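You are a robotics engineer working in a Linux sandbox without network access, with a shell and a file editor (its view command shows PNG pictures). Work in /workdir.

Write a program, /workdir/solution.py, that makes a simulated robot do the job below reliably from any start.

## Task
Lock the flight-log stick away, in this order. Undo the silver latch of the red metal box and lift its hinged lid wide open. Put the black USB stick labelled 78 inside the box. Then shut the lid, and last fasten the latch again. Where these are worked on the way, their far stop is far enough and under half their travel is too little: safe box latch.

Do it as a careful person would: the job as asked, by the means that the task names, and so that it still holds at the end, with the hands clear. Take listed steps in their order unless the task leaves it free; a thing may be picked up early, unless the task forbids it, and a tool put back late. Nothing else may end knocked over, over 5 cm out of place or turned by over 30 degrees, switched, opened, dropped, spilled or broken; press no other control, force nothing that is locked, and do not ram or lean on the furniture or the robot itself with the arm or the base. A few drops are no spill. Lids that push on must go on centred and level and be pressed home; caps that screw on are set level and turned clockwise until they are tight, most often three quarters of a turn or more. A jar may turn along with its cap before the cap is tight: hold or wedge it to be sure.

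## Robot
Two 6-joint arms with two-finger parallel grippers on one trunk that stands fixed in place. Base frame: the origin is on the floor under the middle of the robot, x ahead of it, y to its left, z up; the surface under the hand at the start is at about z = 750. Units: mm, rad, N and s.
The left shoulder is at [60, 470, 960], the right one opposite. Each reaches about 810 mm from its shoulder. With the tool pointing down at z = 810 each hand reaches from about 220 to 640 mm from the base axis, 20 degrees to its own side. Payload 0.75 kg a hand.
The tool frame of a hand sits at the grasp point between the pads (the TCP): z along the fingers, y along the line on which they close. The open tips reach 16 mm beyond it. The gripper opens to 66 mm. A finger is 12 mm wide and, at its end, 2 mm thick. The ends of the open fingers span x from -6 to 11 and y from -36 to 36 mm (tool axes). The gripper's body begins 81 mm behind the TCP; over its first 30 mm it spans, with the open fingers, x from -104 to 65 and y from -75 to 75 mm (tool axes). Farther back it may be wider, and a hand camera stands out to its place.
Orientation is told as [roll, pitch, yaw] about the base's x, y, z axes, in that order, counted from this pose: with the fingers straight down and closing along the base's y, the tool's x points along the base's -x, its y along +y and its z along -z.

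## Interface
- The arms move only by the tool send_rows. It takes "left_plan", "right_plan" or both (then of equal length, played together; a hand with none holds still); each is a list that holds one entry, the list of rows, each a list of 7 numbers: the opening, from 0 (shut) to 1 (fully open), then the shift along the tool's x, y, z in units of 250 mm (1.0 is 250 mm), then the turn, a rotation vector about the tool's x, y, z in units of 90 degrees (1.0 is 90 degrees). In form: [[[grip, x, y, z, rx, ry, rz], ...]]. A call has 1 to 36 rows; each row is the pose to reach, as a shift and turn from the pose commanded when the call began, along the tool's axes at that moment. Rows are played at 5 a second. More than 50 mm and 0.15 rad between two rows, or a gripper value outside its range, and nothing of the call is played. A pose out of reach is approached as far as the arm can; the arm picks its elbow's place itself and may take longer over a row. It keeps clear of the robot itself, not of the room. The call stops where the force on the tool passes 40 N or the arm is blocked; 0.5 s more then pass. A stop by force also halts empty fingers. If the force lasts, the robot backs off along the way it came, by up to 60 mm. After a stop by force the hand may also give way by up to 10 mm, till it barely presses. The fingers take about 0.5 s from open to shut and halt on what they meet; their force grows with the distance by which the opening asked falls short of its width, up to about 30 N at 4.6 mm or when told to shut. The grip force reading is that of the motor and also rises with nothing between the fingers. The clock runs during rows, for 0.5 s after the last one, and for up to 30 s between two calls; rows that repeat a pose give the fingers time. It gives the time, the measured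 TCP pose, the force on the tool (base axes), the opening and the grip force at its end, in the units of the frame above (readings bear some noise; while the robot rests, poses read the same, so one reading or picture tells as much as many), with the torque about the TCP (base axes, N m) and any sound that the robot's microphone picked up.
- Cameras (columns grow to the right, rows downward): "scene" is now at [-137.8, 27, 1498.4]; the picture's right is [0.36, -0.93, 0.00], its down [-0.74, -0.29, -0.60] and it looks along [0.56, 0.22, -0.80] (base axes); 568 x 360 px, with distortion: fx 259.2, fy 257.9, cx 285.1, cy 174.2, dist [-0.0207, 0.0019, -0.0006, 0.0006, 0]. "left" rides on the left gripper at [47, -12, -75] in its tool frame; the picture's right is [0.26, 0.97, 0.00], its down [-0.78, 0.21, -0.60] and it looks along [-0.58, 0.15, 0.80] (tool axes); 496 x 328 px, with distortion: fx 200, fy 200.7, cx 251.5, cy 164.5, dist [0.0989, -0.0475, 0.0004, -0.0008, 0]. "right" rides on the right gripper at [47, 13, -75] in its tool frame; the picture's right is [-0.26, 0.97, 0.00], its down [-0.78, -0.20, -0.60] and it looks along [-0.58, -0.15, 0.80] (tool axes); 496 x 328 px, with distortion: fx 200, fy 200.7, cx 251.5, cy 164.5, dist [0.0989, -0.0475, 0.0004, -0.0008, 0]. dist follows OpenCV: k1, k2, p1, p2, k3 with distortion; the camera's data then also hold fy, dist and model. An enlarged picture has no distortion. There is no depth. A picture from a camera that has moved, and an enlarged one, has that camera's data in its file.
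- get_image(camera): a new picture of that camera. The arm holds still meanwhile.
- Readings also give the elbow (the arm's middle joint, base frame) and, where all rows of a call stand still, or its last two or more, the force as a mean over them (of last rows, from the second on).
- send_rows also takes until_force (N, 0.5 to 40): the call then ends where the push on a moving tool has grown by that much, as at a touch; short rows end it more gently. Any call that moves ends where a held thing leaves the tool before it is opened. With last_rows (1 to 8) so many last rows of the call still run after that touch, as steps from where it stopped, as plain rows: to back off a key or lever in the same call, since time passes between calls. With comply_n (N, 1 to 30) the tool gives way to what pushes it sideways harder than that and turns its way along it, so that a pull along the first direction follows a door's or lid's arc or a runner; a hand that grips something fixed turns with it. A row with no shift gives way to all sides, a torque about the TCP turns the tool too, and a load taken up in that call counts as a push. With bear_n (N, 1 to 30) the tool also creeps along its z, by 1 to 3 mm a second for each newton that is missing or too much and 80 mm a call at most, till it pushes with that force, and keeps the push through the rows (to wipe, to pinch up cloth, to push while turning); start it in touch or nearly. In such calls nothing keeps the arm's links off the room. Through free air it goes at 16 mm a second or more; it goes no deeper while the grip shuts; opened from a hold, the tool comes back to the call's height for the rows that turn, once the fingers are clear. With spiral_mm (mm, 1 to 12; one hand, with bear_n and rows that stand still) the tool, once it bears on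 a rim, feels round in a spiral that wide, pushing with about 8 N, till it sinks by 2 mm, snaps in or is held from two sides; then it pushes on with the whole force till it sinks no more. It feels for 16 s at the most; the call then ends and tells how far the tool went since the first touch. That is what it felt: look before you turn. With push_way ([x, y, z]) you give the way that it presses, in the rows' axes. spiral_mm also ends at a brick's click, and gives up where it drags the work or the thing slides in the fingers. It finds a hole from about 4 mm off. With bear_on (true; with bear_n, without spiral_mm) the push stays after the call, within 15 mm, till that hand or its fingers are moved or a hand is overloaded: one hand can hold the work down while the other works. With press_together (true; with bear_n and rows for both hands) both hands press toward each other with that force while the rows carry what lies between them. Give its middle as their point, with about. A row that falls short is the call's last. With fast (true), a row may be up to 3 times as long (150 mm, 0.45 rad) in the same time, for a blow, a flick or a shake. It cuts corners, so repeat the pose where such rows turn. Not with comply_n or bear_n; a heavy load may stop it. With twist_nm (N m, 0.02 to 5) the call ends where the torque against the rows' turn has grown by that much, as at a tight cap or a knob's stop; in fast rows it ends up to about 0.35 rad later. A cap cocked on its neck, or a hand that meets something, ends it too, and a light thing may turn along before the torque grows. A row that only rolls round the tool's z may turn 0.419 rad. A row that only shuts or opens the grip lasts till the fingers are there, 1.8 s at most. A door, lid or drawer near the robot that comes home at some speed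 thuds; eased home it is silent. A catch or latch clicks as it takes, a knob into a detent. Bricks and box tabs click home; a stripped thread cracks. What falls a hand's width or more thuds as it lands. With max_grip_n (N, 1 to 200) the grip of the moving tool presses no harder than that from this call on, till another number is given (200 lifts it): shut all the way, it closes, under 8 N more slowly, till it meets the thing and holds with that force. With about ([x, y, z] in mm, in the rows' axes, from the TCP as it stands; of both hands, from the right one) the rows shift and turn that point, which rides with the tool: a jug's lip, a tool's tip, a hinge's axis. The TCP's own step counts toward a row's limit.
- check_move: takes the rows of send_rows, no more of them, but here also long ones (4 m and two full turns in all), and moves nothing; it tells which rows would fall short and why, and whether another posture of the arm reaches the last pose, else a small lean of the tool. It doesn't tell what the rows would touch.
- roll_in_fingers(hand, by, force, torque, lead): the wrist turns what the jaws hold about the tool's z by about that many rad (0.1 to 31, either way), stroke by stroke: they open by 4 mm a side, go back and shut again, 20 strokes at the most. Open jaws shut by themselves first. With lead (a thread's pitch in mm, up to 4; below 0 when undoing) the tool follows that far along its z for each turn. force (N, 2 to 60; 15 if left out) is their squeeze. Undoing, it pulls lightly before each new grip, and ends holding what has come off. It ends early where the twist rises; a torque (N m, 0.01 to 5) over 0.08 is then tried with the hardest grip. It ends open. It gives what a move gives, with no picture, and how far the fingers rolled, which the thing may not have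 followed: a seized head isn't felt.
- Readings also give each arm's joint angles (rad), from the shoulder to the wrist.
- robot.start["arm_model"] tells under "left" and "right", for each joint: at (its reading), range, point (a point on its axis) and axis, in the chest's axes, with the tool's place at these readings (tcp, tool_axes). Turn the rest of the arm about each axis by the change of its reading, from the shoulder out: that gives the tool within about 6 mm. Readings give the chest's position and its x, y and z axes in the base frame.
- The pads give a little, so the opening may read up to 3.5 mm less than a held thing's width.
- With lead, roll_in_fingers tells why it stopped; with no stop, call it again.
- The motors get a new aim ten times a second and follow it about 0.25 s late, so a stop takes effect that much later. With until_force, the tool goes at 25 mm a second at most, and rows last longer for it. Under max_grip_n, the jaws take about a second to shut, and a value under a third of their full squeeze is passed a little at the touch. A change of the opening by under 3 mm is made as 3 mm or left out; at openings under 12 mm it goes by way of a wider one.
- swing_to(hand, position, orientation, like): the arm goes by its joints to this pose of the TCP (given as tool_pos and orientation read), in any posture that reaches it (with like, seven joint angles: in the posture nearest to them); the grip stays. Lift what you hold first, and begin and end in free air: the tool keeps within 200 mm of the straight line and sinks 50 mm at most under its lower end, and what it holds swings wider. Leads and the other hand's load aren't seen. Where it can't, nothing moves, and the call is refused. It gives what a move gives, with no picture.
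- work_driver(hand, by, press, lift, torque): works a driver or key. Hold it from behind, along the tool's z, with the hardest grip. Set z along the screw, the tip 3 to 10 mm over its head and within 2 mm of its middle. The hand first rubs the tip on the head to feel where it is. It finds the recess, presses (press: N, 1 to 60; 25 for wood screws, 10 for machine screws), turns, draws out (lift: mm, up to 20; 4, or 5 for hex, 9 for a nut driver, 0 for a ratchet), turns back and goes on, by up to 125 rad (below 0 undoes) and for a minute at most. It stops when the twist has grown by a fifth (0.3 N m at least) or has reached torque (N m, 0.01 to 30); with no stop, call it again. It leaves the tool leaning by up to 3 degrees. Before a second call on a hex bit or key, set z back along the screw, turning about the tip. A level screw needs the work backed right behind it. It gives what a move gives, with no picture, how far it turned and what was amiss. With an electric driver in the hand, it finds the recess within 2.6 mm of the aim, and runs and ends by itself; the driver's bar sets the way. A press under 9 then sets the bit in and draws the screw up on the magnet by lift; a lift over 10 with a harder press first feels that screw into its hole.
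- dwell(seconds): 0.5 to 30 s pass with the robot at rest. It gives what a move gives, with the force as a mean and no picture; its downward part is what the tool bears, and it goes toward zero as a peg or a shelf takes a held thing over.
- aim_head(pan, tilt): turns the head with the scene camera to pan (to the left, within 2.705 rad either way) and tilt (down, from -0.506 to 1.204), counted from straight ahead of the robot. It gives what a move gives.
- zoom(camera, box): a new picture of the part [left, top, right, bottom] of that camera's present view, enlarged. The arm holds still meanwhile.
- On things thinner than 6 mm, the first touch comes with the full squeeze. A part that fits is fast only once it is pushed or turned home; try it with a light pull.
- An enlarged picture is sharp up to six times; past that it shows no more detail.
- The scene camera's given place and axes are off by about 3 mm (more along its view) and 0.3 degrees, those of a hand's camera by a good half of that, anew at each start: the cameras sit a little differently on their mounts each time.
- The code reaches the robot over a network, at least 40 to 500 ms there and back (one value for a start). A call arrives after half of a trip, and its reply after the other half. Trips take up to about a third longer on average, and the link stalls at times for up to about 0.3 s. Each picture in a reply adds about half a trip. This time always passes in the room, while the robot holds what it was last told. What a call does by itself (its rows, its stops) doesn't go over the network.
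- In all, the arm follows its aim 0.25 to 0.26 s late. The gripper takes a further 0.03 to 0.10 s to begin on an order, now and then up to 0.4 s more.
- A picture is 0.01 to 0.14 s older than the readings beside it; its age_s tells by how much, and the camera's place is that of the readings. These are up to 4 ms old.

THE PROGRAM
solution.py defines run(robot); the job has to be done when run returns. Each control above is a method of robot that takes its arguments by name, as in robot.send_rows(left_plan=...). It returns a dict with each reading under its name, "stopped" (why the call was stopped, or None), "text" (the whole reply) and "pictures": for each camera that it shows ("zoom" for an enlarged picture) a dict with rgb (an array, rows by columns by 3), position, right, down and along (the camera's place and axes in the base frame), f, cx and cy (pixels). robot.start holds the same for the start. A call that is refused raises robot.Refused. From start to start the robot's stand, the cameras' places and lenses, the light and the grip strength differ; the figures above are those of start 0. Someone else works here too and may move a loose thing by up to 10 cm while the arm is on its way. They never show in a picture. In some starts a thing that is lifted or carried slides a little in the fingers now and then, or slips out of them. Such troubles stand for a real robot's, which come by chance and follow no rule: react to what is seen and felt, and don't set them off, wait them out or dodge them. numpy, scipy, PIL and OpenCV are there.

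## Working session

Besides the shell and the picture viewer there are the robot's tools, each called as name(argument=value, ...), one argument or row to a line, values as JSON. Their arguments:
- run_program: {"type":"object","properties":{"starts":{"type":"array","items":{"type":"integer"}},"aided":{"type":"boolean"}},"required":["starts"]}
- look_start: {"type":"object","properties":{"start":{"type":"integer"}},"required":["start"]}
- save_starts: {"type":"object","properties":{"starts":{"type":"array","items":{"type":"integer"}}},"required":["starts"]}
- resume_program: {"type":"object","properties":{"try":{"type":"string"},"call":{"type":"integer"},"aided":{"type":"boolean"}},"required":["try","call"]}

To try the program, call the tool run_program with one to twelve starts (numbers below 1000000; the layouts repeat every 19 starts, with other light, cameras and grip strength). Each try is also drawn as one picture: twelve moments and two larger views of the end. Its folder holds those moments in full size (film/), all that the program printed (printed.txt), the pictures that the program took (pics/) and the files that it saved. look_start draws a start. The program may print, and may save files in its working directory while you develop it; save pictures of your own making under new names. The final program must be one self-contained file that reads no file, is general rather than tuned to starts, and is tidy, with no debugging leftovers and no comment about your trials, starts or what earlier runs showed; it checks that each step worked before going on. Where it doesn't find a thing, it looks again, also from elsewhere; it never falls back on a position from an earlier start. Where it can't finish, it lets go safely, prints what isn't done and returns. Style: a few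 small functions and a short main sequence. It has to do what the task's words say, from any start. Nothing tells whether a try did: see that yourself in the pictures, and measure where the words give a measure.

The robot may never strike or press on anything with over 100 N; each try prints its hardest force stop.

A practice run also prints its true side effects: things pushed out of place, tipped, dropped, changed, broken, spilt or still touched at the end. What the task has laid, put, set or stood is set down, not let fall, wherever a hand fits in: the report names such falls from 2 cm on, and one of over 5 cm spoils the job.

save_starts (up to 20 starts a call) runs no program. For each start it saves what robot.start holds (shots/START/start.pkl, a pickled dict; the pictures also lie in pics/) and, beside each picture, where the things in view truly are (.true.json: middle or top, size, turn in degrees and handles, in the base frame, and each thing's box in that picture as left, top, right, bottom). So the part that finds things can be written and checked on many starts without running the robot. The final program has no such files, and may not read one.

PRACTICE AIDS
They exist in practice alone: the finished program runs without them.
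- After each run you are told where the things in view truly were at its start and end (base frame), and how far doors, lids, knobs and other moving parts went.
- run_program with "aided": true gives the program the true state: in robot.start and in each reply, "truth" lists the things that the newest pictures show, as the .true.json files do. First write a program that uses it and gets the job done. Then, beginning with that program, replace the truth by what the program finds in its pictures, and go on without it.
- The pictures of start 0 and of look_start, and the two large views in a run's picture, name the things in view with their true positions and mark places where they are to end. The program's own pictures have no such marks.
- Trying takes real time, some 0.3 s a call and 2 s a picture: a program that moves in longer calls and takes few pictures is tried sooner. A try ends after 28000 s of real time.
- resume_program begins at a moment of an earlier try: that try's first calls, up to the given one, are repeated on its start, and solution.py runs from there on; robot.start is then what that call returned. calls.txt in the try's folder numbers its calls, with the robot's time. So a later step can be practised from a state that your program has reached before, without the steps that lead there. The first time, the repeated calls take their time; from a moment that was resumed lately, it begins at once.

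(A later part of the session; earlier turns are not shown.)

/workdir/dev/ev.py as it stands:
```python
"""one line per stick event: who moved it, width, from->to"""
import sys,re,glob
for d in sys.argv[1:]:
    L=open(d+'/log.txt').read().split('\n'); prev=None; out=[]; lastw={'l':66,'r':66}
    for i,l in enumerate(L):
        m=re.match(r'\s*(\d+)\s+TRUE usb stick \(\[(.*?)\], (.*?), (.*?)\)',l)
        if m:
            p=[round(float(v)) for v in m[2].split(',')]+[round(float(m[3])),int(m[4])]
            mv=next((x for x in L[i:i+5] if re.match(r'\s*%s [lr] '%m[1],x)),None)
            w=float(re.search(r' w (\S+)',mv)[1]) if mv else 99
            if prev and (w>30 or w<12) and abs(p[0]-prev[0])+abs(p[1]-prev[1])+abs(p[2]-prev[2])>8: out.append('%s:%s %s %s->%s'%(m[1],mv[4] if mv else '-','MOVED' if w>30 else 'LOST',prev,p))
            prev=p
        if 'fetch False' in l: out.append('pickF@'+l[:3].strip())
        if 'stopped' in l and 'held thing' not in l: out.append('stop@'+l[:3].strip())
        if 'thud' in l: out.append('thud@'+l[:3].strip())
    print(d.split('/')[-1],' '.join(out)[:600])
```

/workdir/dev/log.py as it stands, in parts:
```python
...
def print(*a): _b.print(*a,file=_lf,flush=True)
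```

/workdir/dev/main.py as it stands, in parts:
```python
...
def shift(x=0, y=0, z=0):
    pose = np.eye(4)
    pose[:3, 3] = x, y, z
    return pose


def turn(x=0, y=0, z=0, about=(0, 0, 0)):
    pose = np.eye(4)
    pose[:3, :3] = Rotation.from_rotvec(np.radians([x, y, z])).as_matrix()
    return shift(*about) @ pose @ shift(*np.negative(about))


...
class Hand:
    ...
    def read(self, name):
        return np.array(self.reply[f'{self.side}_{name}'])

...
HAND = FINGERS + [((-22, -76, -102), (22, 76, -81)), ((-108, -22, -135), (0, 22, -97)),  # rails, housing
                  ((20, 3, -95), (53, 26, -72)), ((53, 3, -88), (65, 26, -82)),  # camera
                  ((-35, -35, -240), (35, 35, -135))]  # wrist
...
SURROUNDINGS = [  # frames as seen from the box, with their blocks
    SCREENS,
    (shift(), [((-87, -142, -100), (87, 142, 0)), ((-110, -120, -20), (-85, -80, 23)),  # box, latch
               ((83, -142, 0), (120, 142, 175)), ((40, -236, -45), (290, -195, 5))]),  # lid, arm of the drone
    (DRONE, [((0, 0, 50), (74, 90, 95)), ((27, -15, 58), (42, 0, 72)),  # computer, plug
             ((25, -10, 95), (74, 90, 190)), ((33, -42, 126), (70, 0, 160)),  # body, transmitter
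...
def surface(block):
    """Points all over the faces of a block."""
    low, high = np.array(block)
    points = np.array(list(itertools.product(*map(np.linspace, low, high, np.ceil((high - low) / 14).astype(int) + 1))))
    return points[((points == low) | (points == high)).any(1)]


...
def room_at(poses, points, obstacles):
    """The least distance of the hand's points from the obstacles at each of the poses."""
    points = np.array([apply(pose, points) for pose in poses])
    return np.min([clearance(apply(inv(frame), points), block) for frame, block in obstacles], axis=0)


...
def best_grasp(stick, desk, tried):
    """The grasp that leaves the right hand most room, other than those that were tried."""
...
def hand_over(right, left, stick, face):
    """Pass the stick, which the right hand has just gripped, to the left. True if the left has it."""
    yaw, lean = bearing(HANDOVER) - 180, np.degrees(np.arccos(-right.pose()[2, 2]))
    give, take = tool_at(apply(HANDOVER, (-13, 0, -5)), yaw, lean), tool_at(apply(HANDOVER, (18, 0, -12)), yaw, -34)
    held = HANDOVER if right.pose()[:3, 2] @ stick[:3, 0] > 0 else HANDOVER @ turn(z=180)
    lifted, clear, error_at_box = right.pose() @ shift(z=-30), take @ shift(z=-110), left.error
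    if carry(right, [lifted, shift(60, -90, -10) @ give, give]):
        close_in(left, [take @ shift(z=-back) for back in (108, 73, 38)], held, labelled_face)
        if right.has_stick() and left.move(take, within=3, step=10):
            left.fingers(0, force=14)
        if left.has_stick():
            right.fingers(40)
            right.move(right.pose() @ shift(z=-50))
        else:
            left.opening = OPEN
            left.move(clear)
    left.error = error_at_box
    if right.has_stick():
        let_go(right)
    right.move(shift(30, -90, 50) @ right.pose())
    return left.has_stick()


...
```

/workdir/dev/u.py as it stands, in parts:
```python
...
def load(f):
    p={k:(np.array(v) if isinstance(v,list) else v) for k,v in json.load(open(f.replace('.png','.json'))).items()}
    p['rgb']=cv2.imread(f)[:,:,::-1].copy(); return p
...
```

```bash
cd /workdir; awk '$1>=68 && $1<=112' runs/040_start115/log.txt | grep -v '  fit ' | cut -c1-135; echo; awk '$1>=76 && $1<=103' runs/040_start116/log.txt | grep -v '  fit \|find_face\|true_up' | cut -c1-135
```

```text
 69     find_face lab [ 543.7 -107.2  761.    86. ] (0.1s)
 69     true_up [-2.6  7.3 -4.8  0.9  0.3  0.7] (0.0s)
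 69     close_in 3 (0.4s)
 70 r 120.8 n3 [ 516. -164.  775.] e [-0.4 -0.2 -1.2] 0.5 F [-9 -5  6] w 66.0 
 71 r 123.4 n8 [ 536. -123.  769.] e [-1.6  1.3  1.6] 0.1 F [-12  -8   7] w 66.0 
 72 r 125.4 n5 [ 537. -122.  763.] e [ 0.9  0.8 -6.1] 0.2 F [-12  -7   9] w 66.0 
 73 r 129.8 n3 [ 537. -119.  763.] e [-0.1  3.5  0. ] 0.5 F [-10  -3   7] w 19.8 
 74 r 131.7 n5 [ 515. -161.  768.] e [-0.5 -2.8 -3.8] 0.3 F [ 12   7 -10] w 19.8 
 74     fetch True (2.7s)
 75 r 133.1 n2 [ 506. -179.  789.] e [ 0.7 -0.2 -0.4] 0.4 F [ 11   6 -10] w 19.8 
 76 r 136.7 n12 [ 354. -288.  812.] e [-2.2 -0.7 -4.8] 0.8 F [13  4 -9] w 19.8 
 77 r 138.1 n2 [ 356. -288.  816.] e [-0.2 -1.1 -1.2] 0.1 F [-2  1 -9] w 19.8 
 78 r 140.3 n6 [ 297. -198.  826.] e [ 0.6 -0.8 -0.7] 0.6 F [12  4 -7] w 19.8 
 78     carry True (0.0s)
 79 l 146.7 n26 [ 232. -107.  908.] e [ 2.6  1.1 -2.4] 0.7 F [-5 20 -1] w 66.0 
 80 l 148.1 n2 [ 230. -108.  914.] e [0.3 0.2 2.8] 0.2 F [  4 -24  -1] w 66.0 
 82     find_face lab [ 295.2 -192.4  820.   127.1] (0.1s)
 82     true_up [-9.7 10.4 -4.6 -0.8  0.7  2.7] (0.0s)
 83 l 151.0 n2 [ 243. -124.  879.] e [ 2.2  0.3 -3.3] 0.5 F [-6 21  1] w 66.0 
 84 l 152.5 n2 [ 239. -126.  882.] e [-2.  -2.1 -0.3] 0.2 F [  2 -10  -5] w 66.0 
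 86     find_face lab [ 281.3 -178.6  820.   127. ] (0.1s)
 86     true_up [-8.7 11.5 -4.4 -1.1  1.1  2.5] (0.0s)
 87 l 155.5 n2 [ 252. -143.  854.] e [-0.5 -3.4  0.8] 0.5 F [-6 24  0] w 66.0 
 88 l 156.8 n2 [ 254. -142.  859.] e [ 1.3 -2.3  6. ] 0.5 F [  7 -27  -4] w 66.0 
 89 l 158.2 n2 [ 253. -138.  852.] e [-0.2  1.8 -0.6] 0.5 F [  8 -28  -4] w 66.0 
 91     find_face lab [ 281.6 -178.8  820.   126.8] (0.1s)
 91     true_up [-7.9 11.7 -4.9 -1.2  1.2  2.4] (0.0s)
 91     close_in 3 (0.5s)
 92 l 161.6 n4 [ 266. -157.  818.] e [ 0.5 -0.6 -3.2] 0.2 F [-9 29  3] w 66.0 
 93 l 163.0 n2 [ 268. -157.  825.] e [ 2.  -0.5  3.9] 0.5 F [  8 -32  -6] w 66.0 
 94 l 164.5 n2 [ 266. -158.  826.] e [ 0.4 -1.1  5.1] 0.3 F [-4 14  1] w 66.0 
 95 l 166.1 n2 [ 265. -156.  812.] e [-0.8  1.  -8.8] 0.6 F [ 2 -6  5] w 66.0 
 96 l 168.3 n6 [ 225. -109.  915.] e [-3.4 -1.4  2.6] 0.7 F [  6 -21  -2] w 66.0 
 97 r 170.4 n6 [ 296. -196.  773.] e [-0.3  0.8 -1.5] 0.8 F [-9 -5  6] w 19.8 
 98 r 172.4 n5 [ 296. -196.  769.] e [ 0.2  0.4 -4.3] 0.2 F [-8 -4  7] w 19.8 
 99 r 173.8 n2 [ 296. -196.  769.] e [ 0.4  0.1 -0.2] 0.1 F [-7 -3  6] w 19.8 
100 r 175.8 n5 [ 296. -196.  765.] e [-0.1 -0.2 -4. ] 0.0 F [-8 -5  6] w 19.8 
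101 r 177.2 n2 [ 296. -196.  765.] e [ 0.4  0.1 -0.1] 0.1 F [-7 -4  7] w 19.8 
102 r 179.2 n5 [ 296. -196.  761.] e [-0.2  0.  -3.9] 0.1 F [-8 -5  7] w 19.8 
103 r 181.4 n3 [ 296. -196.  761.] e [0.2 0.1 0. ] 0.1 F [ 1  0 -1] w 35.8 
104 r 183.0 n3 [ 312. -215.  793.] e [ 1.3 -0.  -1.5] 0.5 F [-3 -1 -9] w 35.8 
105 r 184.9 n5 [ 341. -303.  843.] e [-0.9  1.5 -0.2] 0.3 F [-2  0 -9] w 35.8 
105     hand_over False (0.6s)
106 l 191.2 n26 [ 249.  425. 1098.] e [ -0.6   5.2 -21.9] 1.0 F [ -2   0 -11] w 66.0 
107 r 193.1 n5 [ 339. -305.  936.] e [-3.6 -0.9 -3.6] 0.2 F [-1  0 -9] w 35.8 
108 r 196.7 n13 [ 276. -452. 1121.] e [-3.9 -1.8  1.2] 0.4 F [ 1  3 -6] w 35.8 
110     find_face lab [ 286.8 -184.8  761.   127. ] (0.9s)

 76 r 124.0 n12 [ 296. -294.  892.] e [-2.8 -0.1 -7.9] 0.8 F [12  5 -6] w 65.6 
 76     fetch False (2.8s)
 77 r 125.3 n3 [ 295. -294.  939.] e [-1.2 -0.7 -1.1] 0.3 F [  1   1 -11] w 65.6 
 78 r 130.5 n22 [ 276. -451. 1118.] e [-3.6 -1.  -2.5] 0.6 F [ 1  0 -9] w 65.6 
 83     find_box [319.8 176.1 850.   -0.4] lid 100.0 (0.1s)
 83     best_grasp [ 594.2 -109.   756. ] in stick [-3.8  5.6 -5. ] head 49 lean 42 (2.1s)
 84 r 142.4 n25 [ 304. -295.  901.] e [ 4.8 -1.9  1.2] 2.4 F [ 3 -2  4] w 65.6 
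 85 r 145.6 n12 [ 512. -177.  808.] e [-3.5 -1.9 -5.2] 0.3 F [-12  -8   6] w 65.6 
 86 r 146.8 n2 [ 517. -174.  812.] e [ 1.6  0.6 -0.9] 0.6 F [-2 -3 -8] w 65.6 
 89 r 149.0 n2 [ 535. -163.  805.] e [-0.3  0.6  0.2] 0.4 F [-13  -7   5] w 65.6 
 92 r 151.1 n2 [ 557. -153.  798.] e [ 0.7 -1.   1.3] 0.1 F [-12  -7   8] w 65.6 
 94     close_in 3 (0.4s)
 95 r 153.3 n3 [ 559. -151.  776.] e [ 1.5 -0.2  0.3] 0.6 F [-14  -6   8] w 65.6 
 96 r 155.0 n8 [ 565. -144.  767.] e [-21.7 -27.2  -1. ] 1.4 F [14  7 -6] w 65.6 stopped in row 5 (right hand): the force on the tool p
 97 r 156.5 n6 [ 571. -139.  768.] e [-16.5 -21.9  -0. ] 2.8 F [18  8 -5] w 65.6 stopped in row 4 (right hand): the force on the tool p
 98 r 158.7 n5 [ 584. -128.  771.] e [ -2.7 -11.2   2.8] 2.7 F [2 3 1] w 65.3 stopped in row 5 (right hand): the force on the tool pass
 99 r 160.5 n5 [ 586. -128.  769.] e [ 1.3  0.4 -2. ] 0.8 F [-5 -3  8] w 65.3 
100 r 163.9 n3 [ 586. -126.  768.] e [ 0.7  2.2 -0.2] 1.2 F [-12  -4   6] w 20.1 
101 r 165.9 n5 [ 557. -160.  777.] e [-0.  -0.8  0.9] 0.5 F [ 16   8 -11] w 20.1 
101     fetch True (2.6s)
102 r 167.1 n2 [ 543. -174.  799.] e [ 0.3  0.8 -0.3] 0.3 F [ 14   7 -10] w 20.1 
103 r 170.9 n15 [ 356. -286.  807.] e [  0.    1.2 -10.3] 0.7 F [14  3 -9] w 20.1 
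```

```bash
cd /workdir; ls runs/040_start116/pics | grep -E 'scene.png|zoom.png' | tr '\n' ' '; python3 - <<'E'
import pickle,sys,cv2,numpy as np
sys.path.insert(0,'dev')
from main import *
L=pickle.load(open('runs/040_start116/log.pkl','rb'))
sc=[(k,r) for k,(n,kw,r) in enumerate(L) if n=='get_image' and kw['camera']=='scene']
a,b=sc[0][1]['pictures']['scene']['rgb'],sc[-1][1]['pictures']['scene']['rgb']
z=L[135][2]['pictures']['zoom']['rgb']
big=lambda im:cv2.resize(im[0:230,60:480],None,fx=2,fy=2,interpolation=cv2.INTER_CUBIC)
top=np.hstack([big(a),big(b)])
bot=np.hstack([big(cv2.addWeighted(a,.5,b,.5,0)),cv2.resize(z,(840,460))])
cv2.imwrite('/tmp/m.png',np.vstack([top,bot])[...,::-1])
E
```

```text
000_scene.png 004_scene.png 005_zoom.png 007_scene.png 008_zoom.png 016_zoom.png 026_scene.png 027_zoom.png 037_zoom.png 039_scene.png 040_zoom.png 063_scene.png 064_zoom.png 065_scene.png 066_zoom.png 068_scene.png 069_zoom.png 075_zoom.png 079_zoom.png 082_zoom.png 097_scene.png 098_zoom.png 100_scene.png 101_zoom.png 107_zoom.png 110_zoom.png 114_zoom.png 132_zoom.png 135_zoom.png 138_zoom.png 160_scene.png 161_zoom.png 163_scene.png 164_zoom.png 166_scene.png 167_zoom.png 190_scene.png 191_zoom.png 193_scene.png 194_zoom.png 202_zoom.png 216_scene.png 217_zoom.png 225_zoom.png 
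```

View /tmp/m.png

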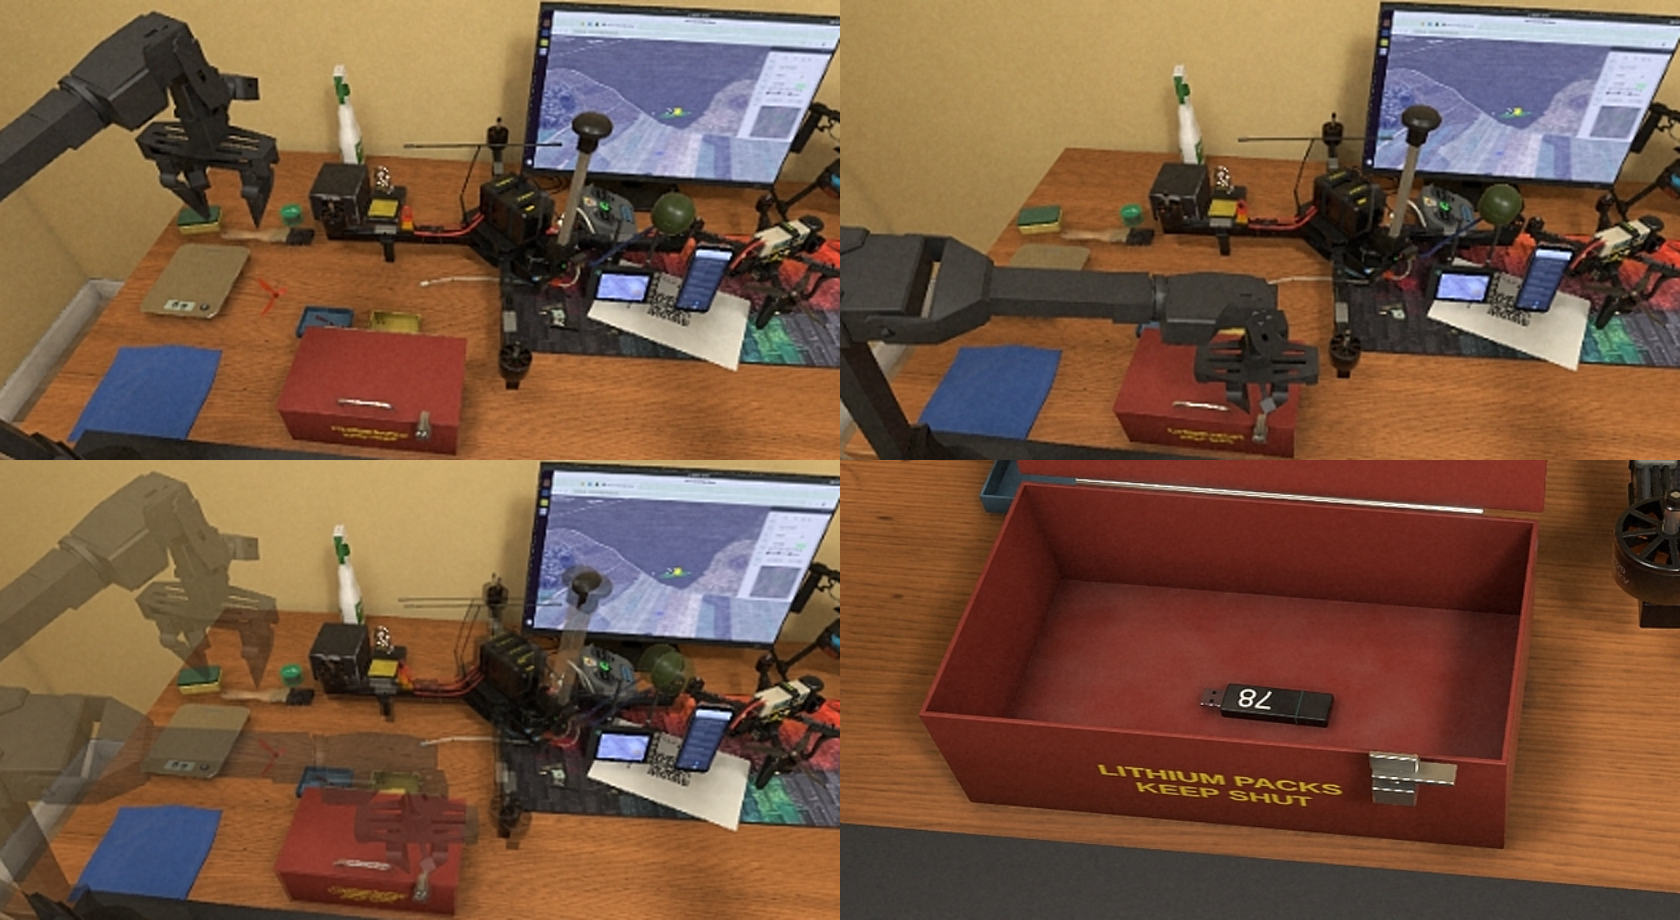

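```bash
cd /workdir; sed -i 's/left.move(take, within=3, step=10)/left.move(take, within=4, step=10)/' dev/main.py; grep -n 'move(take' dev/main.py; cat > dev/t17.py <<'E'
import sys; sys.path.insert(0,'/workdir/dev')
import main
from main import *
from multiprocessing import Pool
def f(a):
    desk,r,ang,yaw=a
    st=shift(desk[0]+224+r*np.cos(np.radians(ang)),desk[1]-325+r*np.sin(np.radians(ang)),761)@turn(z=yaw)
    D=shift(*desk,850)
    try: g=best_grasp(st,D,[])
    except Failed: return ' -- '
    obstacles = [(D @ frame, block) for frame, blocks in SURROUNDINGS for block in blocks]
    hand = np.vstack([surface(block) for block in HAND])
    return '%4.0f'%room_at([g],hand,obstacles)[0]
if __name__=='__main__':
  with Pool(2) as p:
    A=range(-60,181,15)
    print('       ',' '.join('%4d'%a for a in A))
    for desk in ((320,170),):
      for r in (60,75,90):
        for yaw in (76,96):
          print('%3d %3d'%(r,yaw),' '.join(p.map(f,[(desk,r,a,yaw) for a in A])))
E
OMP_NUM_THREADS=1 python3 dev/t17.py; python3 dev/ev.py runs/00[7-9]_* runs/01[01]_* runs/03[2-7]_* 2>/dev/null | grep -o 'MOVED \[5[0-9][0-9], -[0-9]*, 75[0-9][^]]*\]->\[[^]]*\]' | sort | uniq | head -30; for s in 039_start108 040_start111 040_start116; do grep -B1 -E 'find_box' runs/$s/log.txt >/dev/null; grep -E 'find_face lab \[' runs/$s/log.txt | awk '{print}' | grep -E '\(0\.[5-9]s|\(1\.' | sed 's/  */ /g' | head -3 | tr '\n' ' '; echo; done
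```

```text
640:        if right.has_stick() and left.move(take, within=4, step=10):
         -60  -45  -30  -15    0   15   30   45   60   75   90  105  120  135  150  165  180
 60  76   16   14    4    1   -3   -3   -1   -1    6   16   16   16   21   20   33   45   55
 60  96   16    4   -3   -4   -3   -1   -2   -3    0    9   16   16   16   20   18   15   26
 75  76   16    3   -4   -8   -3   -2   -3   -3    2   12   16   17   19   24   39   52   64
 75  96    9   -4  -10  --   --    -4  --    -4   -2    6   11   17   20   19   18   22   35
 90  76   11   -4  --   --   --   --    -4   -3   -3    7    6   15   22   35   48   58   75
 90  96    1   -8  --   --   --   --    -4   -6   -4   -1    7   17   16   22   22   32   45
MOVED [544, -105, 758, -4, 90]->[565, -104, 758, -2, 90]
MOVED [544, -105, 758, -4, 90]->[581, -68, 758, -3, 90]
MOVED [544, -105, 758, -4, 90]->[593, -86, 758, 8, 90]
MOVED [544, -155, 758, -4, 90]->[583, -92, 758, -3, 90]
MOVED [544, -156, 758, -4, 90]->[552, -148, 758, -4, 90]
MOVED [552, -148, 758, -4, 90]->[604, -98, 758, -7, 90]
MOVED [565, -104, 758, -2, 90]->[605, -102, 758, 0, 90]
MOVED [581, -68, 758, -3, 90]->[594, -55, 758, -3, 90]
MOVED [593, -86, 758, 8, 90]->[603, -82, 758, 11, 90]
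MOVED [594, -155, 758, -4, 90]->[598, -145, 758, -4, 90]
MOVED [596, -53, 758, -3, 90]->[606, -45, 758, -4, 90]
MOVED [598, -145, 758, -4, 90]->[614, -101, 758, -4, 90]
 51 find_face lab [ 551.6 -114.6 761. 86.1] (1.1s)  77 find_face lab [581.9 -39.4 761. 84.2] (0.7s) 103 find_face lab [579.4 -35.9 761. 78.7] (0.7s) 
 54 find_face lab [ 543.3 -159.7 761. 85.9] (1.0s)  70 find_face lab [ 579.3 -100.5 761. 80.8] (0.8s) 122 find_face lab [315.2 153.5 761. 88.6] (0.9s) 
 54 find_face lab [ 541.5 -155.5 761. 85.8] (0.8s)  80 find_face lab [ 600.1 -105.8 761. 84.6] (1.0s) 135 find_face lab [314.7 168.2 761. 87.6] (0.9s) 
```

```bash
cd /workdir; cp dev/main.py solution.py; cp dev/main.py dev/main_v8.py; awk 'length>120' solution.py; python3 -m pyflakes solution.py 2>&1 | head; python3 -c "import ast;ast.parse(open('solution.py').read())"; grep -nE 'open\(|truth|pickle|print\(|start [0-9]|trial|debug|TODO' solution.py; grep -nE '#' solution.py | cut -c1-125; wc -l solution.py; md5sum solution.py
```

```text
python3.13: No module named pyflakes
735:        print(f'Stopped: {trouble}. Not done: {", ".join(to_do)}.')
17:# The box in its own frame: origin in the middle of the rim, x towards the hinge, z up.
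23:# The stick in its own frame: origin in the middle of the top of its body, x towards the plug, z up.
27:JOINT_LAG = np.array([0.002, 0.007, 0, 0.0065, 0, 0.0025, 0])  # rad by which friction holds each joint back
29:OPEN = 66  # widest opening of the fingers
36:# ---------------------------------------------------------------- poses
80:# ---------------------------------------------------------------- seeing
149:    edge = edge[outer[:, 0, 0] > 0.5 * inner[:, 0, 0]]  # where the dark robot hides the box there is no true edge
250:    grain = np.float32(np.indices(plan.shape).sum(0) % 2 * 12)  # keeps faint patterns from matching
277:# ---------------------------------------------------------------- moving
282:    reply = None  # the newest readings, shared by both hands
368:# ---------------------------------------------------------------- the box
451:# ---------------------------------------------------------------- the stick
453:# Blocks, each given by two corners, that hold the hand (tool axes) and what stands in its way.
455:HAND = FINGERS + [((-22, -76, -102), (22, 76, -81)), ((-108, -22, -135), (0, 22, -97)),  # rails, housing
456:                  ((20, 3, -95), (53, 26, -72)), ((53, 3, -88), (65, 26, -82)),  # camera
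457:                  ((-35, -35, -240), (35, 35, -135))]  # wrist
461:SURROUNDINGS = [  # frames as seen from the box, with their blocks
463:    (shift(), [((-87, -142, -100), (87, 142, 0)), ((-110, -120, -20), (-85, -80, 23)),  # box, latch
464:               ((83, -142, 0), (120, 142, 175)), ((40, -236, -45), (290, -195, 5))]),  # lid, arm of the drone
465:    (DRONE, [((0, 0, 50), (74, 90, 95)), ((27, -15, 58), (42, 0, 72)),  # computer, plug
466:             ((25, -10, 95), (74, 90, 190)), ((33, -42, 126), (70, 0, 160)),  # body, transmitter
467:             ((46, -75, 124), (62, -42, 146)),  # socket of the aerial
468:             ((-230, -164, 50), (-163, -97, 135)), ((-204, -138, 135), (-189, -123, 161))]),  # motor, shaft
469:    (DRONE @ shift(55, -42, 34) @ turn(z=135) @ turn(y=-15), [((-5, -12, -4), (60, 2, 4))]),  # strut
470:    (DRONE @ shift(53, -70, 142) @ turn(x=31, y=-4), [((-6, -8, -5), (6, 8, 190)),  # aerial
472:HANDOVER = shift(282, -178, TABLE + 70) @ turn(z=127)  # the stick's pose where both hands reach it
540:            return -np.inf  # beyond the range of the last joint
545:            return -np.inf  # things may be met only in the last, slow slide
547:            return -np.inf  # the screens tip over unless they are met low down, by the fingertips
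676:            right.error[:3] = 0  # this shift goes with the former sighting of the stick
737 solution.py
f36dd396b9747f4dd2993139caeac3b4  solution.py
```

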